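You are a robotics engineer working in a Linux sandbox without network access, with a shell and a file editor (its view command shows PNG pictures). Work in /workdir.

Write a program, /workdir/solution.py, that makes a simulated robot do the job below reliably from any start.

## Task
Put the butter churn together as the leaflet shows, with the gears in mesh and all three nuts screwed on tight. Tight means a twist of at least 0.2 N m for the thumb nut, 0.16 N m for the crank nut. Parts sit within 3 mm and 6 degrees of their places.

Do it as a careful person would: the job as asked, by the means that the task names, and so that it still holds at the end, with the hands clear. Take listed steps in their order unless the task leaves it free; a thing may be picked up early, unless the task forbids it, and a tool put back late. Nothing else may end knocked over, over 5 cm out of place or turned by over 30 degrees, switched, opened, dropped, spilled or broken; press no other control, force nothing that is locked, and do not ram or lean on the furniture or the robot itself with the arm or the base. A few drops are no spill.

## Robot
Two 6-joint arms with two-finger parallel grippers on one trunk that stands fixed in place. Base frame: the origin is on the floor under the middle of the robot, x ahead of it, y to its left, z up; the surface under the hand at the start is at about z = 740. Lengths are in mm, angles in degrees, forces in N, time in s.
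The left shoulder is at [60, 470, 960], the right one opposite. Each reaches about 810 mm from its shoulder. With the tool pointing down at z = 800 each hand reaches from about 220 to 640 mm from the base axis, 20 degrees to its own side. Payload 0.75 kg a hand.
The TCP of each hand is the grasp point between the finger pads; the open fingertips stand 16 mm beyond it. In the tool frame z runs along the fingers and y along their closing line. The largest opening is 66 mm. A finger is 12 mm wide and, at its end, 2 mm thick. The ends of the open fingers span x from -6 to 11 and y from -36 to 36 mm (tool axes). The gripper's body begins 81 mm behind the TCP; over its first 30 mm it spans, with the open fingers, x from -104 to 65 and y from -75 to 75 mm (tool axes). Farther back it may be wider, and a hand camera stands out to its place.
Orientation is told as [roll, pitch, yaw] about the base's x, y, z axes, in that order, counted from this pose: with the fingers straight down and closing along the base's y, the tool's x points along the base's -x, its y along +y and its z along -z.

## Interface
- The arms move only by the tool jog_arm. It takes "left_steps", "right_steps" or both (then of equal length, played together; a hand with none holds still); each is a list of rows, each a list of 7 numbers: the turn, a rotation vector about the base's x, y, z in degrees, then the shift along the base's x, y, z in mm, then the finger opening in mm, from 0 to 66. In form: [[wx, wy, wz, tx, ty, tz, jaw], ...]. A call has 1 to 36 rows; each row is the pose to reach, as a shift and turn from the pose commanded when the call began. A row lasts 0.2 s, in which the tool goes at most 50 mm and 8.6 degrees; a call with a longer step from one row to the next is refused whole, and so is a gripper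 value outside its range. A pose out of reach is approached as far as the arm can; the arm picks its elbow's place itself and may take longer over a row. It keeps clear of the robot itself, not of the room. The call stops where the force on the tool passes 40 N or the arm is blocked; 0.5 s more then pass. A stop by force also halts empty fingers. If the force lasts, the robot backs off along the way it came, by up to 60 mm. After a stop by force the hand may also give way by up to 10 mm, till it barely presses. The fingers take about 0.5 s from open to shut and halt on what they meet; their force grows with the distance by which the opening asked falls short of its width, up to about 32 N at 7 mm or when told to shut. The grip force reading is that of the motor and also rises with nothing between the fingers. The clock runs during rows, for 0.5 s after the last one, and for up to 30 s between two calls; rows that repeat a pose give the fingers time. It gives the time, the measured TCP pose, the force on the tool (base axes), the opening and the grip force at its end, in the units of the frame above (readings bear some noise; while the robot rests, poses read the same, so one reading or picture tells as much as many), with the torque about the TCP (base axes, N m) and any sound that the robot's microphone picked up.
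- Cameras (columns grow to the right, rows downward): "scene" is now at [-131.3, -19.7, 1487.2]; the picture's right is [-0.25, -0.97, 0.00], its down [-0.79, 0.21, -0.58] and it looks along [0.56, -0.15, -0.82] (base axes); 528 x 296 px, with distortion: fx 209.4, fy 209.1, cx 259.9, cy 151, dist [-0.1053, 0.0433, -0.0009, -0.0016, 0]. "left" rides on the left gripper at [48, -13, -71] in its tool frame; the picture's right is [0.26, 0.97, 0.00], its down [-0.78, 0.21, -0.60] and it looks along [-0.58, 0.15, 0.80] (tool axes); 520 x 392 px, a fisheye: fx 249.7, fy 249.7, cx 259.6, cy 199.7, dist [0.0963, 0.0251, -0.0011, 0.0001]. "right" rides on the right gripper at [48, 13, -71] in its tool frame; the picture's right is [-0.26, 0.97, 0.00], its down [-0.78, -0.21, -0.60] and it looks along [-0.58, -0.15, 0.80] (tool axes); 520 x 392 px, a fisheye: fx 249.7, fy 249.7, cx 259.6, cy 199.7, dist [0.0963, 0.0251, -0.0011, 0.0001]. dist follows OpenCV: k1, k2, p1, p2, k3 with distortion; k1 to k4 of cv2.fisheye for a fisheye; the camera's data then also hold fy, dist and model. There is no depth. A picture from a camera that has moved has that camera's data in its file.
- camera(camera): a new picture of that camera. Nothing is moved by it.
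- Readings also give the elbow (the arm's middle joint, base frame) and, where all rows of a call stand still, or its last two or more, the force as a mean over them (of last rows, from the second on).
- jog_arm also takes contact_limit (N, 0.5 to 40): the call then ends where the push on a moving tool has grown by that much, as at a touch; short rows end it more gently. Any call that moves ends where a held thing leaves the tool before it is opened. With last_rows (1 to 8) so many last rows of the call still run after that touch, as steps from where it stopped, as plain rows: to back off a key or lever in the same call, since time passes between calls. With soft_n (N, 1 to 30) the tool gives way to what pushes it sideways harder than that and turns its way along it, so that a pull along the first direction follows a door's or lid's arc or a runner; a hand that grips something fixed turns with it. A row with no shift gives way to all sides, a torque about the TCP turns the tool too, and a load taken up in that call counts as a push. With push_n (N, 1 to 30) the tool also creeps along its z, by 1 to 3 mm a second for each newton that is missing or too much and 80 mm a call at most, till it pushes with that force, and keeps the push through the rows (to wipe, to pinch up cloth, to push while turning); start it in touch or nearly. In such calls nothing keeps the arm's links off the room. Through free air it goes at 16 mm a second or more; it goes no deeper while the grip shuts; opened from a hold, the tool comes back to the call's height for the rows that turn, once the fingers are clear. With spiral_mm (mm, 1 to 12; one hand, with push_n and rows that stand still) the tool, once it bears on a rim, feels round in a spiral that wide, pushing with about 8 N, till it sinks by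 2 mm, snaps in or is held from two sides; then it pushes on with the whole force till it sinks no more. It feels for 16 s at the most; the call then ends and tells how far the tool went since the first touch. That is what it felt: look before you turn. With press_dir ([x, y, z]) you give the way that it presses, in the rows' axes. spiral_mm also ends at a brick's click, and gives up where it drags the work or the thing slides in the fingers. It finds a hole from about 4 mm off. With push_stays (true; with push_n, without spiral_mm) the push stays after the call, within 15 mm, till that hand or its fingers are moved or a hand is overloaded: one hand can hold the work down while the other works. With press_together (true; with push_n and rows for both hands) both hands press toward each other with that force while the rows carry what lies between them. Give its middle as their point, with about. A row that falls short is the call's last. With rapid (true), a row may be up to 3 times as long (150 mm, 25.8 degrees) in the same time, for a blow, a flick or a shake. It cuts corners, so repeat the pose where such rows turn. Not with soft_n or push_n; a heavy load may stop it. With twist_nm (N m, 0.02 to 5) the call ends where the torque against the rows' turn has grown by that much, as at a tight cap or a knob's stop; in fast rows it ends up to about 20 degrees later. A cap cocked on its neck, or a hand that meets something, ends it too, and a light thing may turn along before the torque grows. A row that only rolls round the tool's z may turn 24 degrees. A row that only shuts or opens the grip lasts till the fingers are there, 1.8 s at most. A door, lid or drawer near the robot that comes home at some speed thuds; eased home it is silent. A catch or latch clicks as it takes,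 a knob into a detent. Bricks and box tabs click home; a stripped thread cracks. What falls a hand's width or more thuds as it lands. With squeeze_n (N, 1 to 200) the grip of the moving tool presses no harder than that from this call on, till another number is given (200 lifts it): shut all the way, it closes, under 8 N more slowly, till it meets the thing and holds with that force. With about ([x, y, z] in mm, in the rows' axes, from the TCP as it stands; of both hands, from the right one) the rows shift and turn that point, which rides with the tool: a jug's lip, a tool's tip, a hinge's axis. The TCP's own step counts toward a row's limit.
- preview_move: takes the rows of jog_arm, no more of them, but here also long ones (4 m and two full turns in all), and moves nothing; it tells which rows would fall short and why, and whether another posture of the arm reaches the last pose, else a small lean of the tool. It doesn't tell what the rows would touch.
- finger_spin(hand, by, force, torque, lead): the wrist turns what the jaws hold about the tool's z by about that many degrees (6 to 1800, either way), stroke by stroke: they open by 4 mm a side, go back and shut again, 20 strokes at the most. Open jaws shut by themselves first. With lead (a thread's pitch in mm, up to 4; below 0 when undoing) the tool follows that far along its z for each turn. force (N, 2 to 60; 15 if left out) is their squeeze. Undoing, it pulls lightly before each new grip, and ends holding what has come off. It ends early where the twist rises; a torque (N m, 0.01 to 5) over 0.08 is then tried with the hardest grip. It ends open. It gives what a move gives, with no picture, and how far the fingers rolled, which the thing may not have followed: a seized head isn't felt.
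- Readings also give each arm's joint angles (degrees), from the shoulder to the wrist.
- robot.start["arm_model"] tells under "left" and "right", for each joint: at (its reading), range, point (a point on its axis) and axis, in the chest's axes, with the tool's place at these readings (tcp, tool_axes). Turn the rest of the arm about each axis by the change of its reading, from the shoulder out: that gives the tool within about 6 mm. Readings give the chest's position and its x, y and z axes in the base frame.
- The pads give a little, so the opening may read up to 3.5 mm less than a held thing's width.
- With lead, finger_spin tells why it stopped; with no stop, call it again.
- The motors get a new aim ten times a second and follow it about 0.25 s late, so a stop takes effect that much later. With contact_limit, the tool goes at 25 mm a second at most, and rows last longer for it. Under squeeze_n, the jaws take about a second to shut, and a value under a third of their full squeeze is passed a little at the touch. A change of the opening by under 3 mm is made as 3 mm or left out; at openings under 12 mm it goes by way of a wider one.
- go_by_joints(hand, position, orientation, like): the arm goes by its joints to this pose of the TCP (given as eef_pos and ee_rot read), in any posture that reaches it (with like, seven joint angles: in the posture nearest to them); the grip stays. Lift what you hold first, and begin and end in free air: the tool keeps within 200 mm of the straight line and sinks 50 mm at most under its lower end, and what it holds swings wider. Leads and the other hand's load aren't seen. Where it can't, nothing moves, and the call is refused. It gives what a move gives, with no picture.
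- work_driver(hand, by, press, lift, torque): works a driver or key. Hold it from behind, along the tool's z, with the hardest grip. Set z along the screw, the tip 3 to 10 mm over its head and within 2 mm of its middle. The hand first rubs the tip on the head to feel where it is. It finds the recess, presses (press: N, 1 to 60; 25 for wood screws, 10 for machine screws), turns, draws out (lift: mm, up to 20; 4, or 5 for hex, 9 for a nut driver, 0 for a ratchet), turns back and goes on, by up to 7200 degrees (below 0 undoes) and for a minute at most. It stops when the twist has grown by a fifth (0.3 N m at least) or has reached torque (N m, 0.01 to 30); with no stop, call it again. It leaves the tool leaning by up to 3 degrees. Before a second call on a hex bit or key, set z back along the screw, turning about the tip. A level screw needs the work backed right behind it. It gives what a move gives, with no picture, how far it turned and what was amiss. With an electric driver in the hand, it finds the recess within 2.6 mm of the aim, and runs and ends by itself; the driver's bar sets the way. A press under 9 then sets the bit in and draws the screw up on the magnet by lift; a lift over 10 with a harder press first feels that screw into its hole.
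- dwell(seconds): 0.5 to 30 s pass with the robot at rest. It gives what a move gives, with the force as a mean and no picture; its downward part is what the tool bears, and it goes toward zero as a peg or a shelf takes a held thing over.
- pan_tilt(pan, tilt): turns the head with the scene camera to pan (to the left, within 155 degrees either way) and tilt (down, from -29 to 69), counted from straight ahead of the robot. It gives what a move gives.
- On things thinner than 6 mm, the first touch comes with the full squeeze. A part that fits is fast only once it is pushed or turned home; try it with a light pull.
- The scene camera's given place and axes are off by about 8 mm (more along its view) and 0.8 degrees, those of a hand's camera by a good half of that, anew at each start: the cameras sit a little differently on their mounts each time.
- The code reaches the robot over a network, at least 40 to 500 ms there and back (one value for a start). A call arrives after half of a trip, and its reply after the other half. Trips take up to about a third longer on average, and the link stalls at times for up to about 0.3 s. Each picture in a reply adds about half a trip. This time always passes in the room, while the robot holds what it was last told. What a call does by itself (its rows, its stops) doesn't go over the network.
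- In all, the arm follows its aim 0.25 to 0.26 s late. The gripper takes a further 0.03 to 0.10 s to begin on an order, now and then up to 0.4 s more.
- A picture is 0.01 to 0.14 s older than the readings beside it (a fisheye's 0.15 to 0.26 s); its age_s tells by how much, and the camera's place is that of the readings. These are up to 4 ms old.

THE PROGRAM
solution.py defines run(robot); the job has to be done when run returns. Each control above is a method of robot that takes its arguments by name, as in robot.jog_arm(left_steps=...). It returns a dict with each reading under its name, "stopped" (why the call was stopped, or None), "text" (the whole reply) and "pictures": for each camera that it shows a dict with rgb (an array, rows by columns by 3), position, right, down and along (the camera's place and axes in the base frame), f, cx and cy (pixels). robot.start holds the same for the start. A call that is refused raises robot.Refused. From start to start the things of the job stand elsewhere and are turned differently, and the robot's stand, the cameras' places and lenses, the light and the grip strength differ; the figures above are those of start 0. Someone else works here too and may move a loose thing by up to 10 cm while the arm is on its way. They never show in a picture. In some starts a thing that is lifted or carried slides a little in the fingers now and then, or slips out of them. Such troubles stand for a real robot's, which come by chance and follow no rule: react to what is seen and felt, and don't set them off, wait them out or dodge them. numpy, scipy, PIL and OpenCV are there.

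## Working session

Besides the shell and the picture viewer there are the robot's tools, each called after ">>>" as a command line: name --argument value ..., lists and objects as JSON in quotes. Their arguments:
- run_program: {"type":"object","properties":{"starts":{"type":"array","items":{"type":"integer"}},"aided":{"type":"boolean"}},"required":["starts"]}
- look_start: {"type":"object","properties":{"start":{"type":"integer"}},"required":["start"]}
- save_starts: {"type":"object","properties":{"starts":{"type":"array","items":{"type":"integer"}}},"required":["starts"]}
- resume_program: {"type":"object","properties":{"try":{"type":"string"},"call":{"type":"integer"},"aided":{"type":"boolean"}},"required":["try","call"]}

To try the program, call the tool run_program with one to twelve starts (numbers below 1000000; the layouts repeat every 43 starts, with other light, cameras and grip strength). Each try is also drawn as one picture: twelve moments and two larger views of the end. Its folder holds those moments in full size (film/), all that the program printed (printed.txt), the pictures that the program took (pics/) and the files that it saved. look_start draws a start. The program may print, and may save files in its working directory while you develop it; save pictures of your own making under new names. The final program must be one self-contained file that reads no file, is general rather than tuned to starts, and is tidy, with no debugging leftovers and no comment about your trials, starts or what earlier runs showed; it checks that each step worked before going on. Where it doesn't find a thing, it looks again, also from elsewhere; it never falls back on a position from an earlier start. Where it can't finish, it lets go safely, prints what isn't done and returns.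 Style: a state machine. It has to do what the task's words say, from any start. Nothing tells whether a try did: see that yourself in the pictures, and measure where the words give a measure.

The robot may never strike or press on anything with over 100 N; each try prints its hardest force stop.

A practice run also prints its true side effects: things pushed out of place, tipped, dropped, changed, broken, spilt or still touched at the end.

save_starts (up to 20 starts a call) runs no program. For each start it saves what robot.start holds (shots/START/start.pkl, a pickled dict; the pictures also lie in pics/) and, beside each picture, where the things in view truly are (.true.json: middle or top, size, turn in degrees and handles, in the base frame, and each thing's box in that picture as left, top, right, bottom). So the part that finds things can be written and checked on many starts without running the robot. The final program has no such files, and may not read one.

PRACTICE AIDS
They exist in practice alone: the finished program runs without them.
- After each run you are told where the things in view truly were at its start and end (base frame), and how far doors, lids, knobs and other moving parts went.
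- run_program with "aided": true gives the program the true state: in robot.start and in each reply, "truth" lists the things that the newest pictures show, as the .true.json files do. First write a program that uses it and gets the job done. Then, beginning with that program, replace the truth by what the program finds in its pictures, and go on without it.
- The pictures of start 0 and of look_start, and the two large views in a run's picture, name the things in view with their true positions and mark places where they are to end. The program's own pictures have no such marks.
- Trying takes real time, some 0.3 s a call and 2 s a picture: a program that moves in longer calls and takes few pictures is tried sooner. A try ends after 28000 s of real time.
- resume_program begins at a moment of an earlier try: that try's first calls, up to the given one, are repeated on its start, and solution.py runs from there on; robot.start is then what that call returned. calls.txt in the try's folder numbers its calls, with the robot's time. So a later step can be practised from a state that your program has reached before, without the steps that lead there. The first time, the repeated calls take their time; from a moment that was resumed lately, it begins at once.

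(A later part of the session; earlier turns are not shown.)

>>> run_program --starts '[2,46,47,51,52,54,45,56,57,58]' --aided true

```text
start 2: the program ran to its end; ended at 1462 s after 727 calls; force stops 0; side effects: none; picture: runs/035_start2/film.png
truly, at the start (base frame, mm): churn frame middle [523.0, 40.0, 814.0], turned -90.0 degrees; churn jar middle [591.0, 201.0, 796.0], turned -90.0 degrees; churn paddle middle [589.0, 448.0, 817.0], turned -90.0 degrees; churn lid middle [589.0, 334.0, 759.0], turned -90.0 degrees; churn bridge middle [578.0, -180.0, 768.0], turned -90.0 degrees; small gear middle [538.0, -112.0, 754.0], turned -90.0 degrees; large gear middle [456.0, -128.0, 760.0], turned -90.0 degrees; crank middle [421.0, -377.0, 757.0], turned 158.0 degrees; thumb nut middle [679.0, -383.0, 754.0], turned -98.0 degrees; thumb nut middle [505.0, -310.0, 753.0], turned -2.0 degrees; crank nut middle [498.0, -230.0, 755.0], turned -90.0 degrees; coffee jug middle [627.0, 700.0, 975.0], turned 0.0 degrees; tablet dish middle [490.0, 895.0, 910.0], turned 180.0 degrees; enamel tray middle [517.0, -210.0, 747.0], turned -90.0 degrees; radio volume knob middle [749.0, 688.0, 956.0], turned to 0.0 degrees (shut 0.0, open 270.0); radio tuning knob middle [749.0, 641.0, 956.0], turned to 0.0 degrees (shut 0.0, open 270.0)
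truly, at the end (base frame, mm): churn frame middle [292.0, -46.0, 814.0], turned -98.0 degrees; churn jar middle [292.0, -46.0, 802.0], turned -128.0 degrees; churn paddle middle [292.0, -45.0, 829.0], turned -148.0 degrees; churn lid middle [292.0, -46.0, 859.0], turned -136.0 degrees; churn bridge middle [282.0, -44.0, 895.0], turned -98.0 degrees; small gear middle [292.0, -45.0, 890.0], turned -149.0 degrees; large gear middle [250.0, -39.0, 895.0], turned -76.0 degrees; crank middle [251.0, -41.0, 919.0], turned -76.0 degrees; thumb nut middle [323.0, 15.0, 888.0], turned 60.0 degrees; thumb nut middle [304.0, -112.0, 888.0], turned -153.0 degrees; crank nut middle [250.0, -39.0, 919.0], turned -92.0 degrees; enamel tray middle [517.0, -210.0, 747.0], turned -90.0 degrees; enamel tray middle [589.0, 320.0, 750.0], turned -90.0 degrees; coffee jug middle [627.0, 700.0, 975.0], turned 0.0 degrees
truly, parts that move: radio volume knob turns from 0 (shut) to 270 (open) degrees: 0 at the start, 0 to 0 on the way, 0 at the end; radio tuning knob turns from 0 (shut) to 270 (open) degrees: 0 at the start, 0 to 0 on the way, 0 at the end
The churn is put together. calls 727 cpu 349 MB 161

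start 46: the program ran to its end; ended at 1294 s after 673 calls; force stops 0; side effects: churn crank on the floor; picture: runs/035_start46/film.png
truly, at the start (base frame, mm): churn frame middle [523.0, 90.0, 814.0], turned -90.0 degrees; churn jar middle [591.0, 251.0, 796.0], turned -90.0 degrees; churn paddle middle [543.0, 533.0, 817.0], turned -136.0 degrees; churn lid middle [589.0, 384.0, 759.0], turned -90.0 degrees; churn bridge middle [578.0, -130.0, 768.0], turned -90.0 degrees; small gear middle [538.0, -62.0, 754.0], turned -90.0 degrees; large gear middle [456.0, -78.0, 760.0], turned -90.0 degrees; crank middle [433.0, -208.0, 763.0], turned -90.0 degrees; thumb nut middle [510.0, -310.0, 747.0], turned 169.0 degrees; thumb nut middle [551.0, -240.0, 753.0], turned -176.0 degrees; crank nut middle [492.0, -252.0, 755.0], turned 68.0 degrees; enamel tray middle [518.0, -160.0, 747.0], turned -90.0 degrees; enamel tray middle [589.0, 370.0, 750.0], turned -90.0 degrees; butter churn leaflet middle [748.0, 90.0, 873.0], turned -90.0 degrees
truly, at the end (base frame, mm): churn frame middle [276.0, -14.0, 797.0], turned 126.0 degrees; churn jar middle [286.0, -7.0, 800.0], turned 133.0 degrees; churn paddle middle [257.0, -26.0, 794.0], turned -58.0 degrees; churn lid middle [240.0, -40.0, 790.0], turned 134.0 degrees; churn bridge middle [211.0, -62.0, 792.0], turned 126.0 degrees; small gear middle [525.0, -227.0, 754.0], turned -8.0 degrees; large gear middle [344.0, -142.0, 755.0], turned 122.0 degrees; crank middle [417.0, -583.0, 14.0], turned -61.0 degrees; thumb nut middle [259.0, -106.0, 761.0], turned -54.0 degrees; thumb nut middle [183.0, -3.0, 761.0], turned -52.0 degrees; crank nut middle [286.0, -236.0, 752.0], turned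 69.0 degrees; enamel tray middle [588.0, 370.0, 750.0], turned -90.0 degrees; enamel tray middle [523.0, -186.0, 747.0], turned -82.0 degrees
truly, parts that move: radio tuning knob turns from 0 (shut) to 270 (open) degrees: 0 at the start, 0 to 0 on the way, 0 at the end; radio volume knob turns from 0 (shut) to 270 (open) degrees: 0 at the start, 0 to 0 on the way, 0 at the end
put_on: the thread of the crank nut did not take
aim: the churn is not where it was
locate: the frame was not seen in one place throughout
locate: the frame was not seen in one place throughout calls 673 cpu 297 MB 156

start 47: the program ran to its end; ended at 1499 s after 723 calls; force stops 0; side effects: none; picture: runs/035_start47/film.png
truly, at the start (base frame, mm): churn frame middle [523.0, 40.0, 814.0], turned -90.0 degrees; churn jar middle [591.0, 201.0, 796.0], turned -90.0 degrees; churn paddle middle [615.0, 443.0, 817.0], turned 105.0 degrees; churn lid middle [589.0, 334.0, 759.0], turned -90.0 degrees; churn bridge middle [578.0, -180.0, 768.0], turned -90.0 degrees; small gear middle [538.0, -112.0, 754.0], turned -90.0 degrees; large gear middle [456.0, -128.0, 760.0], turned -90.0 degrees; crank middle [433.0, -258.0, 763.0], turned -90.0 degrees; thumb nut middle [619.0, -312.0, 753.0], turned -112.0 degrees; thumb nut middle [528.0, -308.0, 753.0], turned -90.0 degrees; crank nut middle [498.0, -230.0, 755.0], turned -90.0 degrees; coffee jug middle [627.0, 700.0, 975.0], turned 0.0 degrees; tablet dish middle [490.0, 895.0, 910.0], turned 180.0 degrees; right buffet top drawer middle [575.0, 900.0, 776.0], slid to 0.0 (shut 0.0, open 290.0); enamel tray middle [518.0, -210.0, 747.0], turned -90.0 degrees; radio volume knob middle [749.0, 688.0, 956.0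], turned to 0.0 degrees (shut 0.0, open 270.0)
truly, at the end (base frame, mm): churn frame middle [289.0, -43.0, 814.0], turned -99.0 degrees; churn jar middle [290.0, -43.0, 802.0], turned -127.0 degrees; churn paddle middle [290.0, -42.0, 829.0], turned 33.0 degrees; churn lid middle [290.0, -43.0, 859.0], turned -137.0 degrees; churn bridge middle [280.0, -41.0, 895.0], turned -99.0 degrees; small gear middle [290.0, -42.0, 890.0], turned -147.0 degrees; large gear middle [248.0, -35.0, 895.0], turned -93.0 degrees; crank middle [248.0, -38.0, 919.0], turned -92.0 degrees; thumb nut middle [321.0, 17.0, 888.0], turned -158.0 degrees; thumb nut middle [301.0, -110.0, 888.0], turned 124.0 degrees; crank nut middle [247.0, -35.0, 919.0], turned -114.0 degrees; enamel tray middle [518.0, -210.0, 747.0], turned -90.0 degrees; enamel tray middle [589.0, 320.0, 750.0], turned -90.0 degrees; coffee jug middle [627.0, 700.0, 975.0], turned 0.0 degrees
truly, parts that move: right buffet top drawer slides from 0 (shut) to 290 (open) mm: 0 at the start, 0 to 0 on the way, 0 at the end; radio volume knob turns from 0 (shut) to 270 (open) degrees: 0 at the start, 0 to 0 on the way, 0 at the end; radio tuning knob turns from 0 (shut) to 270 (open) degrees: 0 at the start, 0 to 0 on the way, 0 at the end
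The churn is put together. calls 723 cpu 283 MB 161

start 51: the program ran to its end; ended at 1147 s after 664 calls; force stops 0; side effects: none; picture: runs/035_start51/film.png
truly, at the start (base frame, mm): churn frame middle [523.0, -10.0, 814.0], turned -90.0 degrees; churn jar middle [591.0, 151.0, 796.0], turned -90.0 degrees; churn paddle middle [543.0, 430.0, 817.0], turned -133.0 degrees; churn lid middle [589.0, 284.0, 759.0], turned -90.0 degrees; churn bridge middle [578.0, -230.0, 768.0], turned -90.0 degrees; small gear middle [538.0, -162.0, 754.0], turned -90.0 degrees; large gear middle [456.0, -178.0, 760.0], turned -90.0 degrees; crank middle [342.0, -318.0, 757.0], turned 173.0 degrees; thumb nut middle [593.0, -358.0, 753.0], turned -90.0 degrees; thumb nut middle [504.0, -338.0, 753.0], turned 17.0 degrees; crank nut middle [480.0, -288.0, 755.0], turned -66.0 degrees; enamel tray middle [518.0, -260.0, 747.0], turned -90.0 degrees; enamel tray middle [589.0, 270.0, 750.0], turned -90.0 degrees; butter churn leaflet middle [748.0, -10.0, 873.0], turned -90.0 degrees
truly, at the end (base frame, mm): churn frame middle [293.0, -48.0, 814.0], turned -97.0 degrees; churn jar middle [293.0, -47.0, 802.0], turned -135.0 degrees; churn paddle middle [292.0, -47.0, 829.0], turned 157.0 degrees; churn lid middle [293.0, -47.0, 859.0], turned -139.0 degrees; churn bridge middle [283.0, -46.0, 895.0], turned -97.0 degrees; large gear middle [251.0, -42.0, 895.0], turned -93.0 degrees; crank middle [248.0, -42.0, 919.0], turned 177.0 degrees; thumb nut middle [307.0, -114.0, 888.0], turned 106.0 degrees; thumb nut middle [322.0, 13.0, 888.0], turned -26.0 degrees; crank nut middle [250.0, -42.0, 919.0], turned -35.0 degrees; enamel tray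 middle [518.0, -260.0, 747.0], turned -90.0 degrees; enamel tray middle [588.0, 270.0, 750.0], turned -90.0 degrees; coffee jug middle [627.0, 650.0, 975.0], turned 0.0 degrees
truly, parts that move: radio tuning knob turns from 0 (shut) to 270 (open) degrees: 0 at the start, 0 to 0 on the way, 0 at the end; radio volume knob turns from 0 (shut) to 270 (open) degrees: 0 at the start, 0 to 0 on the way, 0 at the end
The churn is put together. calls 664 cpu 247 MB 151

start 52: the program ran to its end; ended at 1455 s after 749 calls; force stops 0; side effects: none; picture: runs/035_start52/film.png
truly, at the start (base frame, mm): churn frame middle [523.0, 40.0, 814.0], turned -90.0 degrees; churn jar middle [591.0, 201.0, 796.0], turned -90.0 degrees; churn paddle middle [553.0, 484.0, 817.0], turned 37.0 degrees; churn lid middle [589.0, 334.0, 759.0], turned -90.0 degrees; churn bridge middle [578.0, -180.0, 768.0], turned -90.0 degrees; small gear middle [538.0, -112.0, 754.0], turned -90.0 degrees; large gear middle [456.0, -128.0, 760.0], turned -90.0 degrees; crank middle [282.0, -253.0, 757.0], turned 87.0 degrees; thumb nut middle [593.0, -308.0, 753.0], turned -90.0 degrees; thumb nut middle [494.0, -288.0, 753.0], turned 8.0 degrees; crank nut middle [498.0, -230.0, 755.0], turned -90.0 degrees; enamel tray middle [518.0, -210.0, 747.0], turned -90.0 degrees; enamel tray middle [589.0, 320.0, 750.0], turned -90.0 degrees; butter churn leaflet middle [748.0, 40.0, 873.0], turned -90.0 degrees
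truly, at the end (base frame, mm): churn frame middle [292.0, -41.0, 814.0], turned -102.0 degrees; churn jar middle [293.0, -42.0, 802.0], turned -135.0 degrees; churn paddle middle [292.0, -42.0, 829.0], turned -30.0 degrees; churn lid middle [293.0, -42.0, 859.0], turned -139.0 degrees; churn bridge middle [282.0, -39.0, 895.0], turned -102.0 degrees; small gear middle [292.0, -42.0, 890.0], turned -120.0 degrees; large gear middle [251.0, -32.0, 895.0], turned -61.0 degrees; crank middle [250.0, -29.0, 919.0], turned 120.0 degrees; thumb nut middle [326.0, 17.0, 888.0], turned 151.0 degrees; thumb nut middle [300.0, -108.0, 888.0], turned -114.0 degrees; crank nut middle [250.0, -33.0, 919.0], turned -97.0 degrees; enamel tray middle [518.0, -210.0, 747.0], turned -90.0 degrees; enamel tray middle [588.0, 320.0, 750.0], turned -90.0 degrees; coffee jug middle [627.0, 700.0, 975.0], turned 0.0 degrees
truly, parts that move: radio tuning knob turns from 0 (shut) to 270 (open) degrees: 0 at the start, 0 to 0 on the way, 0 at the end; radio volume knob turns from 0 (shut) to 270 (open) degrees: 0 at the start, 0 to 0 on the way, 0 at the end
The churn is put together. calls 749 cpu 256 MB 161

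start 54: the program ran to its end; ended at 1266 s after 681 calls; force stops 0; side effects: none; picture: runs/035_start54/film.png
truly, at the start (base frame, mm): churn frame middle [523.0, -60.0, 814.0], turned -90.0 degrees; churn jar middle [592.0, 101.0, 796.0], turned -90.0 degrees; churn paddle middle [577.0, 369.0, 817.0], turned -36.0 degrees; churn lid middle [596.0, 243.0, 760.0], turned 17.0 degrees; churn bridge middle [578.0, -280.0, 768.0], turned -90.0 degrees; small gear middle [538.0, -212.0, 754.0], turned -90.0 degrees; large gear middle [456.0, -228.0, 760.0], turned -90.0 degrees; crank middle [433.0, -358.0, 763.0], turned -90.0 degrees; thumb nut middle [617.0, -413.0, 753.0], turned -70.0 degrees; thumb nut middle [528.0, -408.0, 753.0], turned -90.0 degrees; crank nut middle [498.0, -330.0, 755.0], turned -90.0 degrees; enamel tray middle [518.0, -310.0, 747.0], turned -90.0 degrees; enamel tray middle [590.0, 220.0, 750.0], turned -90.0 degrees; butter churn leaflet middle [748.0, -60.0, 873.0], turned -90.0 degrees
truly, at the end (base frame, mm): churn frame middle [294.0, -53.0, 814.0], turned -90.0 degrees; churn jar middle [295.0, -53.0, 802.0], turned -133.0 degrees; churn paddle middle [295.0, -53.0, 829.0], turned -89.0 degrees; churn lid middle [295.0, -53.0, 859.0], turned -27.0 degrees; churn bridge middle [284.0, -52.0, 895.0], turned -91.0 degrees; small gear middle [295.0, -52.0, 890.0], turned -90.0 degrees; large gear middle [252.0, -51.0, 895.0], turned -79.0 degrees; crank middle [253.0, -53.0, 919.0], turned -79.0 degrees; thumb nut middle [316.0, -117.0, 888.0], turned 180.0 degrees; thumb nut middle [316.0, 11.0, 888.0], turned -107.0 degrees; crank nut middle [251.0, -51.0, 919.0], turned -87.0 degrees; enamel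 tray middle [518.0, -310.0, 747.0], turned -90.0 degrees; coffee jug middle [627.0, 600.0, 975.0], turned 0.0 degrees; enamel tray middle [590.0, 220.0, 750.0], turned -90.0 degrees; radio tuning knob middle [749.0, 541.0, 956.0], turned to 0.0 degrees (shut 0.0, open 270.0)
truly, parts that move: radio tuning knob turns from 0 (shut) to 270 (open) degrees: 0 at the start, 0 to 0 on the way, 0 at the end; radio volume knob turns from 0 (shut) to 270 (open) degrees: 0 at the start, 0 to 0 on the way, 0 at the end
The churn is put together. calls 681 cpu 272 MB 151

start 45: the program ran to its end; ended at 800 s after 414 calls; force stops 0; side effects: none; picture: runs/035_start45/film.png
truly, at the start (base frame, mm): churn frame middle [523.0, 40.0, 814.0], turned -90.0 degrees; churn jar middle [591.0, 201.0, 796.0], turned -90.0 degrees; churn paddle middle [589.0, 448.0, 817.0], turned -90.0 degrees; churn lid middle [589.0, 334.0, 759.0], turned -90.0 degrees; churn bridge middle [578.0, -180.0, 768.0], turned -90.0 degrees; small gear middle [538.0, -112.0, 754.0], turned -90.0 degrees; large gear middle [456.0, -128.0, 760.0], turned -90.0 degrees; crank middle [421.0, -377.0, 757.0], turned 158.0 degrees; thumb nut middle [679.0, -383.0, 754.0], turned -98.0 degrees; thumb nut middle [505.0, -310.0, 753.0], turned -2.0 degrees; crank nut middle [498.0, -230.0, 755.0], turned -90.0 degrees; enamel tray middle [517.0, -210.0, 747.0], turned -90.0 degrees; enamel tray middle [589.0, 320.0, 750.0], turned -90.0 degrees
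truly, at the end (base frame, mm): churn frame middle [292.0, -51.0, 814.0], turned -98.0 degrees; churn jar middle [292.0, -52.0, 802.0], turned -128.0 degrees; churn paddle middle [292.0, -52.0, 829.0], turned -147.0 degrees; churn lid middle [292.0, -52.0, 859.0], turned -134.0 degrees; churn bridge middle [282.0, -49.0, 895.0], turned -98.0 degrees; small gear middle [538.0, -109.0, 754.0], turned -90.0 degrees; large gear middle [456.0, -126.0, 760.0], turned -90.0 degrees; crank middle [421.0, -377.0, 757.0], turned 158.0 degrees; thumb nut middle [679.0, -383.0, 754.0], turned -98.0 degrees; thumb nut middle [304.0, -117.0, 888.0], turned -142.0 degrees; crank nut middle [499.0, -228.0, 755.0], turned -90.0 degrees; enamel tray middle [518.0, -207.0, 747.0], turned -90.0 degrees; enamel tray middle [589.0, 320.0, 750.0], turned -90.0 degrees; coffee jug middle [627.0, 700.0, 975.0], turned 0.0 degrees; butter churn leaflet middle [748.0, 40.0, 873.0], turned -90.0 degrees
truly, parts that move: radio tuning knob turns from 0 (shut) to 270 (open) degrees: 0 at the start, 0 to 0 on the way, 0 at the end; radio volume knob turns from 0 (shut) to 270 (open) degrees: 0 at the start, 0 to 0 on the way, 0 at the end
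pick: the second thumb nut is not where it was
pick: the second thumb nut is not where it was
pick: the second thumb nut is not where it was
pick: the second thumb nut is not where it was calls 414 cpu 258 MB 162

start 56: the program ran to its end; ended at 1210 s after 712 calls; force stops 0; side effects: none; picture: runs/035_start56/film.png
truly, at the start (base frame, mm): churn frame middle [523.0, 40.0, 814.0], turned -90.0 degrees; churn jar middle [591.0, 201.0, 796.0], turned -90.0 degrees; churn paddle middle [564.0, 460.0, 817.0], turned -1.0 degrees; churn lid middle [589.0, 334.0, 759.0], turned -90.0 degrees; churn bridge middle [578.0, -180.0, 768.0], turned -90.0 degrees; small gear middle [538.0, -112.0, 754.0], turned -90.0 degrees; large gear middle [456.0, -128.0, 760.0], turned -90.0 degrees; crank middle [330.0, -237.0, 757.0], turned 152.0 degrees; thumb nut middle [621.0, -319.0, 753.0], turned -67.0 degrees; thumb nut middle [519.0, -316.0, 753.0], turned -67.0 degrees; crank nut middle [474.0, -202.0, 755.0], turned 18.0 degrees; tablet dish middle [490.0, 895.0, 910.0], turned 180.0 degrees; coffee jug middle [627.0, 700.0, 975.0], turned 0.0 degrees; enamel tray middle [518.0, -210.0, 747.0], turned -90.0 degrees; right buffet top drawer middle [575.0, 900.0, 776.0], slid to 0.0 (shut 0.0, open 290.0); radio volume knob middle [749.0, 688.0, 956.0], turned to 0.0 degrees (shut 0.0, open 270.0)
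truly, at the end (base frame, mm): churn frame middle [288.0, -42.0, 814.0], turned -100.0 degrees; churn jar middle [287.0, -42.0, 802.0], turned -143.0 degrees; churn paddle middle [288.0, -42.0, 829.0], turned -65.0 degrees; churn lid middle [287.0, -42.0, 859.0], turned -148.0 degrees; churn bridge middle [278.0, -40.0, 895.0], turned -99.0 degrees; small gear middle [288.0, -42.0, 890.0], turned 25.0 degrees; large gear middle [246.0, -34.0, 895.0], turned -104.0 degrees; crank middle [245.0, -37.0, 919.0], turned -105.0 degrees; thumb nut middle [320.0, 18.0, 888.0], turned -92.0 degrees; thumb nut middle [299.0, -109.0, 888.0], turned 116.0 degrees; crank nut middle [246.0, -35.0, 919.0], turned 91.0 degrees; enamel tray middle [518.0, -211.0, 747.0], turned -90.0 degrees; enamel tray middle [589.0, 320.0, 750.0], turned -90.0 degrees; coffee jug middle [627.0, 700.0, 975.0], turned 0.0 degrees
truly, parts that move: right buffet top drawer slides from 0 (shut) to 290 (open) mm: 0 at the start, 0 to 0 on the way, 0 at the end; radio volume knob turns from 0 (shut) to 270 (open) degrees: 0 at the start, 0 to 0 on the way, 0 at the end; radio tuning knob turns from 0 (shut) to 270 (open) degrees: 0 at the start, 0 to 0 on the way, 0 at the end
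The churn is put together. calls 712 cpu 271 MB 148

start 57: the program ran to its end; ended at 1510 s after 794 calls; force stops 0; side effects: none; picture: runs/035_start57/film.png
truly, at the start (base frame, mm): churn frame middle [523.0, 40.0, 814.0], turned -90.0 degrees; churn jar middle [591.0, 201.0, 796.0], turned -90.0 degrees; churn paddle middle [589.0, 448.0, 817.0], turned -90.0 degrees; churn lid middle [589.0, 334.0, 759.0], turned -90.0 degrees; churn bridge middle [578.0, -180.0, 768.0], turned -90.0 degrees; small gear middle [538.0, -112.0, 754.0], turned -90.0 degrees; large gear middle [456.0, -128.0, 760.0], turned -90.0 degrees; crank middle [274.0, -255.0, 757.0], turned 110.0 degrees; thumb nut middle [615.0, -303.0, 753.0], turned -123.0 degrees; thumb nut middle [556.0, -292.0, 753.0], turned 61.0 degrees; crank nut middle [488.0, -258.0, 755.0], turned -140.0 degrees; enamel tray middle [518.0, -210.0, 747.0], turned -90.0 degrees; enamel tray middle [589.0, 320.0, 750.0], turned -90.0 degrees; butter churn leaflet middle [748.0, 40.0, 873.0], turned -90.0 degrees
truly, at the end (base frame, mm): churn frame middle [286.0, -33.0, 814.0], turned -102.0 degrees; churn jar middle [285.0, -34.0, 802.0], turned -85.0 degrees; churn paddle middle [285.0, -34.0, 829.0], turned -152.0 degrees; churn lid middle [285.0, -33.0, 859.0], turned -140.0 degrees; churn bridge middle [276.0, -32.0, 895.0], turned -102.0 degrees; small gear middle [285.0, -34.0, 890.0], turned -152.0 degrees; large gear middle [244.0, -24.0, 895.0], turned -60.0 degrees; crank middle [242.0, -21.0, 919.0], turned 121.0 degrees; thumb nut middle [294.0, -100.0, 888.0], turned 142.0 degrees; thumb nut middle [320.0, 25.0, 888.0], turned 5.0 degrees; crank nut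 middle [244.0, -25.0, 919.0], turned -13.0 degrees; enamel tray middle [518.0, -210.0, 747.0], turned -90.0 degrees; enamel tray middle [585.0, 320.0, 750.0], turned -91.0 degrees; coffee jug middle [627.0, 700.0, 975.0], turned 0.0 degrees
truly, parts that move: radio tuning knob turns from 0 (shut) to 270 (open) degrees: 0 at the start, 0 to 0 on the way, 0 at the end; radio volume knob turns from 0 (shut) to 270 (open) degrees: 0 at the start, 0 to 0 on the way, 0 at the end
pick: the jar slipped out of the left hand
pick: the large gear slipped out of the right hand
The churn is put together. calls 794 cpu 274 MB 152

start 58: the program ran to its end; ended at 1307 s after 642 calls; force stops 0; side effects: none; picture: runs/035_start58/film.png
truly, at the start (base frame, mm): churn frame middle [523.0, -60.0, 814.0], turned -90.0 degrees; churn jar middle [562.0, 147.0, 796.0], turned -92.0 degrees; churn paddle middle [568.0, 394.0, 817.0], turned -92.0 degrees; churn lid middle [564.0, 280.0, 759.0], turned -92.0 degrees; churn bridge middle [578.0, -280.0, 768.0], turned -90.0 degrees; small gear middle [455.0, -292.0, 754.0], turned 158.0 degrees; large gear middle [456.0, -228.0, 760.0], turned -90.0 degrees; crank middle [294.0, -324.0, 757.0], turned 64.0 degrees; thumb nut middle [647.0, -459.0, 747.0], turned 2.0 degrees; thumb nut middle [456.0, -350.0, 753.0], turned -171.0 degrees; crank nut middle [494.0, -395.0, 755.0], turned -74.0 degrees; enamel tray middle [518.0, -310.0, 747.0], turned -90.0 degrees; enamel tray middle [564.0, 266.0, 750.0], turned -92.0 degrees; butter churn leaflet middle [748.0, -60.0, 873.0], turned -90.0 degrees
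truly, at the end (base frame, mm): churn frame middle [294.0, -57.0, 814.0], turned -91.0 degrees; churn jar middle [295.0, -57.0, 802.0], turned -117.0 degrees; churn paddle middle [295.0, -57.0, 829.0], turned -150.0 degrees; churn lid middle [295.0, -57.0, 859.0], turned -140.0 degrees; churn bridge middle [284.0, -57.0, 895.0], turned -91.0 degrees; small gear middle [295.0, -57.0, 890.0], turned 119.0 degrees; large gear middle [252.0, -56.0, 895.0], turned -80.0 degrees; crank middle [252.0, -52.0, 919.0], turned 100.0 degrees; thumb nut middle [317.0, 6.0, 888.0], turned 26.0 degrees; thumb nut middle [315.0, -121.0, 888.0], turned 87.0 degrees; crank nut middle [290.0, -254.0, 752.0], turned -35.0 degrees; enamel tray middle [518.0, -310.0, 747.0], turned -90.0 degrees; coffee jug middle [627.0, 600.0, 975.0], turned 0.0 degrees; enamel tray middle [563.0, 266.0, 750.0], turned -92.0 degrees; radio tuning knob middle [749.0, 541.0, 956.0], turned to 0.0 degrees (shut 0.0, open 270.0)
truly, parts that move: radio tuning knob turns from 0 (shut) to 270 (open) degrees: 0 at the start, 0 to 0 on the way, 0 at the end; radio volume knob turns from 0 (shut) to 270 (open) degrees: 0 at the start, 0 to 0 on the way, 0 at the end
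put_on: the thread of the crank nut did not take
pick: the crank nut is not where it was
pick: the crank nut is not where it was calls 642 cpu 276 MB 147
```

```bash
cd /workdir/dev; python3 sm.py 035; sed -n '/== [0-9]* aim crank nut/,/== 6[3-9]. locate/p' ../runs/035_start46/out.txt | cut -c1-170 | head -70
```

```text
2 33.0 [locate4] [survey28] [locate97] jar pd:1p lid br n1 w.32 n2 [set_as376] n2 [set_as399] n2 w.34 sg:1p lg cr:1p cn w.27 <727 The churn is put together.>
45 33.2 [locate4] [survey28] [locate101] jar pd lid:1pF12 br n1 w.30 <375 pick: the second thumb nut is not where it was> <386 pick: the second thumb nut is not where it was> <399 pick: the second thumb nut is not where it was> <410 pick: the second thumb nut is not where it was>
46 32.9 [locate4] [survey28] [locate79] jar pd:3p lidF12 br n1:1p w.31 n2 w.34 sg:1p lg cr cn:1p <584 put_on: the thread of the crank nut did not take> cn [set_as602] <614 aim: the churn is not where it was> [locate620] <620 locate: the frame was not seen in one place throughout> [locate650] <650 locate: the frame was not seen in one place throughout>
47 32.8 [locate4] [survey28] [locate99] jar pd:2p lid:1p br:1p n1 w.34 n2 [set_as376] n2:2p w.31 sg:7p lg:4p cr:2p cn w.30 <723 The churn is put together.>
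51 30.5 [locate4] [survey28] [locate72] jar pd:3p lid:4p brF12 n1 w.33 n2 w.34 sg:4p lg:1pF15 cr cn w.27 <664 The churn is put together.>
52 23.4 [locate4] [survey28] [locate96] jar pd lid:9p br n1 w.28 n2 w.29 sg lg cr cn w.26 <749 The churn is put together.>
54 28.4 [locate4] [survey28] [locate78] jar pd:1p lid:2p br n1:2p w.36 n2 w.33 sg:1p lg cr:1p cn w.29 <681 The churn is put together.>
56 24.2 [locate4] [survey28] [locate80] jar pd:1p lid:11pF12 br:1p n1:1p w.30 n2 w.31 sg lg:7pF13 cr cn w.29 <712 The churn is put together.>
57 21.9 [locate4] [survey28] [locate81] <110 pick: the jar slipped out of the left hand> jar:1p pd:1p lid:1p br n1 w.30 n2 w.25 sg:1p <549 pick: the large gear slipped out of the right hand> lg cr cn:7p w.26 <794 The churn is put together.>
58 23.3 [locate4] [survey28] [locate81] jar:1p pd lid br n1 w.34 n2:1p w.29 sg lg cr:1p cn:1p <561 put_on: the thread of the crank nut did not take> cn [set_as578] <596 pick: the crank nut is not where it was> cn [set_as622] <639 pick: the crank nut is not where it was>
== 570 aim crank nut t=1047.2 real=1638
  572 see frame 0.65/166/1.78 by [-1.5 -0.8 -0.3  0.   0.5 -0.4] err [ 3.1 -1.1 -0.3] 0.4
  572 see large gear 0.60/615/1.53 by [ 0.2  0.2  1.2  0.2 -0.1  0.7] err [ 2.6 -1.9  1. ] 0.5
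== 572 find crank nut t=1050.1 real=1641
  574 see crank nut 0.81/224/2.63 by [-0.3 -0.6 -1.4  0.  -0.1 -0. ] err [ 0.7 -2.7 -1.4]
== 574 pick crank nut t=1055.5 real=1644
  grasp right crank nut at [ 493. -255.  746.] cost 0.0 lean 0 tip 7.5 open 40 world 0 j [-1. 54.  2.] room 8.1 stretch 484
  576 see crank nut 0.90/221/2.41 by [-0.4  0.2  0.2 -0.  -0.1  0.2] err [ 0.3 -2.5  0.2]
  578 see crank nut 0.89/221/2.44 by [-0.3  0.   0.5 -0.   0.1 -0. ] err [ 0.1 -2.5  0.7]
  582 clasp crank nut 24.8 (24.7) force 33.3
  584 see crank nut* 0.86/140/2.66 by [ 0.4  0.1 -0.1 -0.6  1.1  0. ] err [ 0.4 -3.   0.6]
  584 see crank nut* 0.89/140/2.69 by [ 0.4  0.1 -0.2 -0.6  1.   0. ] err [ 0.4 -3.   0.6]
  584 see crank nut* 0.87/140/2.67 by [ 0.4  0.1  6.8 -0.5  1.1  0. ] err [ 0.4 -2.9  0.6]
== 584 put_on crank nut t=1069.4 real=1653
  seat (-42.6,-0.0,170.2 yaw -146.0 tilt 0.0) held [ -0.7  -0.  -23.1  -0.3   1.8 -26.9]
  587 see crank nut* 0.55/142/0.00 BAD by [ 0.1  0.3 -1.4 -0.1  1.4 -0. ] err [ 2.1 -1.8  0.1] tilt 2
  587 see crank nut* 0.54/142/0.00 BAD by [ 0.2  0.3 -1.5 -0.2  1.4 -0. ] err [ 2.  -1.8 -0. ] tilt 2
  587 see crank nut* 0.54/142/0.00 BAD by [ 0.2  0.3  5.5 -0.2  1.4 -0. ] err [ 2.  -1.8 -0. ] tilt 2
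  587 see large gear 0.60/497/1.34 by [ 0.4  0.2  1.5  0.1  0.1 -0.2] err [ 3.1 -1.8  1.2] 0.3
  589 see crank nut* 0.54/139/0.00 BAD by [ 0.   0.3 -1.2  0.1  1.4 -0. ] err [ 2.4 -2.  -0.4]
  589 see crank nut* 0.55/139/1.06 by [ 0.1  0.3 -1.3 -0.1  1.4 -0. ] err [ 2.3 -2.  -0.5]
  589 see crank nut* 0.72/128/1.40 by [  2.5   2.2   8.8  10.9 -24.2   0.6] err [ 0.9 -4.8  2.6]
  589 see large gear 0.59/494/1.37 by [-0.2  0.1  1.6  0.1  0.2 -0. ] err [ 2.9 -1.7  1.3] 0.3
  593 see crank nut* 0.63/122/1.43 by [ 0.1  0.  -1.4 -0.5 -0.8 -0.4] err [ 2.6 -2.2  7.2] tilt 24
  593 see large gear 0.69/243/1.76 by [-0.1 -0.7  1.8 -0.1  0.   0. ] err [ 2.7 -2.3  1.5] 0.3
  594 dip [  0.1  -0.1 -10.3] gap [ 0.1 -1.6 -8.3  0.2 -1.4  0.7] F [-2. -4.  7.] []
  595 see crank nut* 0.55/127/1.58 by [-0.   0.  -1.2 -0.5 -0.3 -0.4] err [ 2.8 -2.7  7.5] tilt 24
  595 see large gear 0.67/238/1.68 by [ 0.1  0.2  1.9 -0.1  0.  -0. ] err [ 2.8 -2.2  1.6] 0.3
  596 peck [ 0.  -1.2 -0. ] gap [-0.3 -0.9 -8.   0.1 -1.1  0.8] F [ 0. -0.  6.] []
  597 see crank nut* 0.61/127/1.72 by [-0.1  0.1 -1.4 -0.2 -0.1  0.9] err [ 3.2 -2.4  6.9] tilt 24
  597 see large gear 0.69/245/1.73 by [-0.1 -0.1  1.8 -0.1  0.  -0.1] err [ 2.7 -2.3  1.5] 0.2
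  598 !! None ['heard: thud, thud, thud']
  598 roll 309 j5 157 twist -0.112 dz -7.39 open 24.1 
  599 see crank nut* 0.65/127/1.57 by [-2.4 -2.2  4.6 -0.6 -0.   0. ] err [ 7.2 -3.9  3.9] tilt 33
  599 see large gear 0.12/296/0.00 BAD by [ 6.  -0.7  0.4 -0.  -0.1  2.1] err [-92.3 103.6 156.1] -34.7 tilt 144
  599 see large gear 0.19/308/0.00 BAD by [  7.8 -10.2  -2.5  -0.   -0.    0. ] err [-91.3  93.9 153.2] -36.8 tilt 144
  600 roll -308 j5 -150 twist 0.105 dz -0.21 open 24.1 
put_on: the thread of the crank nut did not take
== 600 recover crank nut t=1118.2 real=1699
  601 slide  gap  F [-1. -0. -4.] []
  602 slide  gap [ -2.   -1.5 -21.2   0.7  -1.5   1.6] F [-0. -1. -4.] []
== 602 put_on crank nut t=1122.0 real=1701
  seat None held [ -2.3  -0.1 -18.5   4.1 -24.4 -26. ]
== 602 set_aside crank nut t=1122.0 real=1701
  spot (280.0,-240.0,735.0 yaw 0.0 tilt 0.0) tool lean 25 joints [ 42.  36. 107.   8.  62.  11.] 8s
  608 see crank nut* 0.63/129/1.77 by [-2.1 -2.   0.2 -0.8 -0.7  0.3] err [ 0.3 -0.7  2.9] tilt 40
  610 dip [ 0.   0.  -9.6] gap  F [-5. -4. 14.] []
  611 dip [ 0.   0.  -4.6] gap  F [-6. -5. 17.] []
== 614 aim crank nut t=1160.2 real=1734
  618 see frame 0.07/178/0.00 BAD by [-1.8 -1.  -0.7 -0.1  0.1  1.4] err [  9.3 -31.   25.3] 136.5 tilt 101
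  618 see frame 0.19/255/0.00 BAD by [-5.3 20.5 -0.4 -0.3  0.2 35.9] err [ 9.1 -9.2 25.6] 171.1 tilt 101
  618 see large gear 0.10/578/0.00 BAD by [-2.9 -2.   0.6 -0.1  0.1  0.2] err [-101.3  103.   156.3] -36.6 tilt 144
  618 see large gear 0.10/578/0.00 BAD by [-7.  -1.9  0.6  0.   0.   4.3] err [-105.4  103.4  156.3] -32.5 tilt 144
aim: the churn is not where it was
== 618 recover crank nut t=1167.3 real=1739
  619 slide  gap  F [ 1. -0. -4.] []
  620 slide  gap  F [-0.  0. -4.] []
== 620 locate crank nut t=1172.4 real=1740
  627 see frame 0.41/458/0.00 BAD by [-76.4   3.8  12.8  -4.3  11.6   1.1] err [ -3.7 -16.3  38.8] 175.1 tilt 101
  629 see frame 0.33/453/0.00 BAD by [-54.6 -35.1  33.9  -5.3   5.7  -6.3] err [ 34.7 -39.1  59.9] 167.6 tilt 101
  631 see frame 0.45/342/0.93 by [-56.7   5.4 -30.7   1.5   3.6   8.3] err [12.6 -5.1 -4.7] -177.6 tilt 101
  633 see frame 0.19/221/0.00 BAD by [-51.4   0.8 -12.5  -5.1   9.1   6.9] err [19.5 -6.4 13.5] -179.1 tilt 101
  637 see frame 0.25/504/0.00 BAD by [-61.8  15.5 -28.5  -0.7   7.7  13.2] err [ 3.2  1.2 -2.5] -172.8 tilt 101
  639 see frame 0.28/501/0.00 BAD by [-40.   37.5 -18.8   7.1  10.9   7.2] err [11.  31.1  7.2] -178.8 tilt 101
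  642 see frame 0.27/399/0.00 BAD by [-69.9  29.1  24.9  11.1  10.1   4.2] err [-10.6   8.8  50.9] 178.3 tilt 101
  646 see frame 0.34/356/0.00 BAD by [-66.5  14.7 -10.4   4.    7.1  -0.7] err [-0.5 -1.9 15.6] 173.3 tilt 101
locate: the frame was not seen in one place throughout
== 648 recover crank nut t=1235.4 real=1781
  649 slide  gap  F [-1.  0. -3.] []
  650 slide  gap  F [-0.  0. -4.] []
```

```bash
cd /workdir/dev; sed -n '/== [0-9]* pick crank nut/,$p' ../runs/035_start58/out.txt | cut -c1-150 | grep -v 'see large\|see frame' | head -75; rm -f ../pics/m.png; python3 show.py 035_start46 3 440 584Z 587Z 587Zr 589Z 593Z 593Zr
```

```text
== 551 pick crank nut t=1106.2 real=1622
  grasp right crank nut at [ 492. -400.  746.] cost 0.0 lean 0 tip 7.5 open 40 world 0 j [ 4. 46.  0.] room 15.1 stretch 437
  553 see crank nut 0.95/221/2.61 by [-0.6  0.8  0.  -0.  -0.   0. ] err [-3.  -4.3  0. ]
  555 see crank nut 0.88/222/2.40 by [-0.1  0.4  0.3  0.   0.   0. ] err [-3.1 -3.9  0.3]
  559 clasp crank nut 24.9 (24.7) force 22.9
  561 see crank nut* 0.93/134/2.23 by [ 0.9  0.1 -0.   0.   1.   0. ] err [-3.3 -3.7  0.3]
  561 see crank nut* 0.93/134/2.23 by [ 0.9  0.1 -0.1  0.   1.  -0. ] err [-3.3 -3.7  0.3]
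  561 see crank nut* 0.93/134/2.23 by [0.9 0.1 6.9 0.1 1.  0. ] err [-3.3 -3.7  0.2]
== 561 put_on crank nut t=1121.6 real=1632
  seat (-43.3,0.8,170.2 yaw 120.8 tilt 0.0) held [ -0.2   0.1 -23.1   0.5   1.3  -7.9]
  564 see crank nut* 0.76/135/1.69 by [-0.1 -0.1 -0.2 -0.5  0.2  0. ] err [ 0.8 -4.3  2.2] tilt 2
  564 see crank nut* 0.77/136/1.70 by [-0.1 -0.1 -0.3 -0.5  0.2  0. ] err [ 0.7 -4.3  2.1] tilt 2
  564 see crank nut* 0.74/136/1.66 by [-0.  -0.1  6.7 -0.6  0.1  0. ] err [ 0.7 -4.2  2. ] tilt 2
  566 see crank nut* 0.78/135/1.71 by [-0.2 -0.  -0.1 -0.4  0.2  0. ] err [ 0.1 -4.6  2.2]
  569 see crank nut* 0.60/135/1.37 by [-0.3 -0.   0.1 -0.2  0.3  0. ] err [ 0.9 -3.9  2.6] tilt 2
  569 see crank nut* 0.60/135/1.38 by [-0.2 -0.1 -0.  -0.2  0.3  0. ] err [ 0.9 -3.8  2.5] tilt 2
  569 see crank nut* 0.60/136/1.56 by [  2.9   0.3   7.8   2.  -24.9   1.3] err [-1.  -1.4  3.3] tilt 2
  570 dip [  2.4  -1.2 -10.8] gap [  1.9  -1.8  -6.7 -18.9 -14.9  -1.2] F [-5. -7.  4.] []
  571 see crank nut* 0.52/131/0.00 BAD by [ 0.5 -0.1 -1.1 -0.3 -0.5 -0.1] err [-1.9 -1.   1.5]
  571 see crank nut* 0.39/152/0.00 BAD by [-6.7 -0.  -6.5 -1.6  2.3 -1. ] err [-0.  -4.9 -6.4]
  571 see crank nut* 0.39/154/0.00 BAD by [-6.8 -0.1  0.2 -1.7  2.6 -0.9] err [ 0.  -4.8 -6.7]
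  572 peck [ 1.5 -1.3  0. ] gap [ -1.1  -0.7  -6.9 -18.8 -14.2  -1.5] F [-4. -4.  5.] []
  573 see crank nut* 0.62/128/1.39 by [ 0.3  0.3 -0.1 -1.1 -0.7 -0.7] err [-1.9 -1.6  2.5]
  573 see crank nut* 0.32/161/0.00 BAD by [-4.4  2.1 -4.3 -1.3  1.1 -1.3] err [-2.2 -5.  -3.1]
  573 see crank nut* 0.38/163/0.00 BAD by [-4.6  2.1  2.4 -1.1  2.1 -1.1] err [-2.2 -5.1 -3.5]
  574 roll 222 j5 157 twist -0.168 dz -1.27 open 24.9 
  575 see crank nut* 0.86/126/2.19 by [ 1.   0.4 -0.5 -0.8 -2.6 -0.2] err [ 0.3 -7.8  2.2]
  576 roll -221 j5 -63 twist 0.097 dz 0.23 open 24.8 
put_on: the thread of the crank nut did not take
== 576 recover crank nut t=1161.1 real=1676
  577 slide  gap  F [-0.  0. -4.] []
  578 slide  gap [  0.4  -1.  -28.6 -21.5 -14.7  -0.6] F [ 0.  1. -4.] []
== 578 put_on crank nut t=1165.3 real=1680
  seat None held [  3.9   0.3 -22.4  -0.1 -26.2  -7. ]
== 578 set_aside crank nut t=1165.3 real=1680
  spot (340.0,-240.0,735.0 yaw 30.0 tilt 0.0) tool lean 26 joints [37. 41. 93.  6. 71. -0.] 10s
  583 see crank nut* 0.97/125/2.82 by [ 0.7  0.1  0.6 -2.6 -1.6 -1.6] err [-1.7 -3.8  6.8] tilt 26
  585 dip [  0.    0.  -11.9] gap  F [-1.  0. 22.] []
  586 dip [ 0.   0.  -7.8] gap  F [-5. -2. 18.] []
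  587 dip [ 0.   0.  -5.5] gap  F [-1. -0. 18.] []
== 590 aim crank nut t=1200.9 real=1712
== 594 find crank nut t=1208.4 real=1720
  596 see crank nut 0.80/224/2.06 by [-2.  -1.1 -0.5  0.1  0.1 -1.4] err [-1.2 -4.1 -0.5]
== 596 pick crank nut t=1213.4 real=1723
  grasp right crank nut at [ 338. -240.  740.] cost 0.3 lean 0 tip 7.5 open 40 world 0 j [ 4. 36. 15.] room 12.3 stretch 361
  598 see crank nut 0.69/221/1.91 by [-0.8  1.2  0.7  0.  -0.   0. ] err [-2.5 -3.5  0.7]
  600 see crank nut 0.00/221/0.00 BAD by [-2.6  6.5 -0.5  0.1  0.1  0.1] err [ 62.2 -30.    0.2]
pick: the crank nut is not where it was
== 600 recover crank nut t=1219.4 real=1727
  601 slide  gap  F [ 2. -1. -3.] []
  602 slide  gap  F [ 1. -1. -5.] []
== 602 aim crank nut t=1223.9 real=1728
== 609 find crank nut t=1235.0 real=1737
  611 see crank nut 0.11/224/0.00 BAD by [ 20.6 -18.    1.4  -0.1  -0.1  -0. ] err [ 94.2 -40.5   2.1]
611 discover crank nut [ 267 -210  748] t12 err [-1.6 -5.1  7.8]
== 611 pick crank nut t=1240.0 real=1746
  grasp right crank nut at [ 267. -210.  748.] cost 1.9 lean 0 tip 7.5 open 40 world 12 j [25. 22. 35.] room 13.5 stretch 297
  613 see crank nut 0.73/220/2.00 by [-0.3  1.5 -5.6 -7.4 -3.1 -0.1] err [-2.  -2.4  2.7]
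  615 see crank nut 0.83/213/1.91 by [  2.   -1.7  -1.6 -10.3 -13.5  -0.1] err [ 0.2 -3.9  1.1]
  620 clasp crank nut 25.1 (24.7) force 23.3
  622 see crank nut* 0.72/138/1.47 by [-0.2  1.1  1.1 -2.  -5.5  0.2] err [ 0.6 -2.2  1.6]
  622 see crank nut* 0.71/137/1.48 by [ 0.3  0.8  0.6 -2.2 -6.7  0.2] err [ 1.3 -2.5  1.3]
== 622 put_on crank nut t=1263.8 real=1759
  seat None held [ -0.5   1.1 -23.3  -0.9  -5.5  12.3]
== 622 set_aside crank nut t=1263.8 real=1759
  spot (280.0,-260.0,735.0 yaw 30.0 tilt 0.0) tool lean 6 joints [ 41.  22. 127.   8.  35.  20.] 3s
  626 see crank nut* 0.70/142/1.91 by [ 0.4  0.1 -0.7  0.5 -1.   0.1] err [-3.4 -3.   7.5] tilt 25
  628 dip [  0.   0. -11.] gap  F [-4. -5. 19.] []
  629 dip [ 0.   0.  -3.5] gap  F [-2. -5. 17.] []
  630 dip [ 0  0 -3] gap  F [-1. -4. 24.] []
== 633 aim crank nut t=1289.1 real=1777
== 637 find crank nut t=1296.1 real=1782
  639 see crank nut 0.74/223/2.24 by [-0.4 -1.9  0.8  0.   0.  -0.2] err [-1.8 -4.5  7.8] tilt 47
== 639 pick crank nut t=1301.2 real=1785
  grasp right crank nut at [ 288. -258.  740.] cost 1.0 lean 0 tip 7.5 open 40 world 0 j [  3.  30. -30.] room 7.0 stretch 311
```

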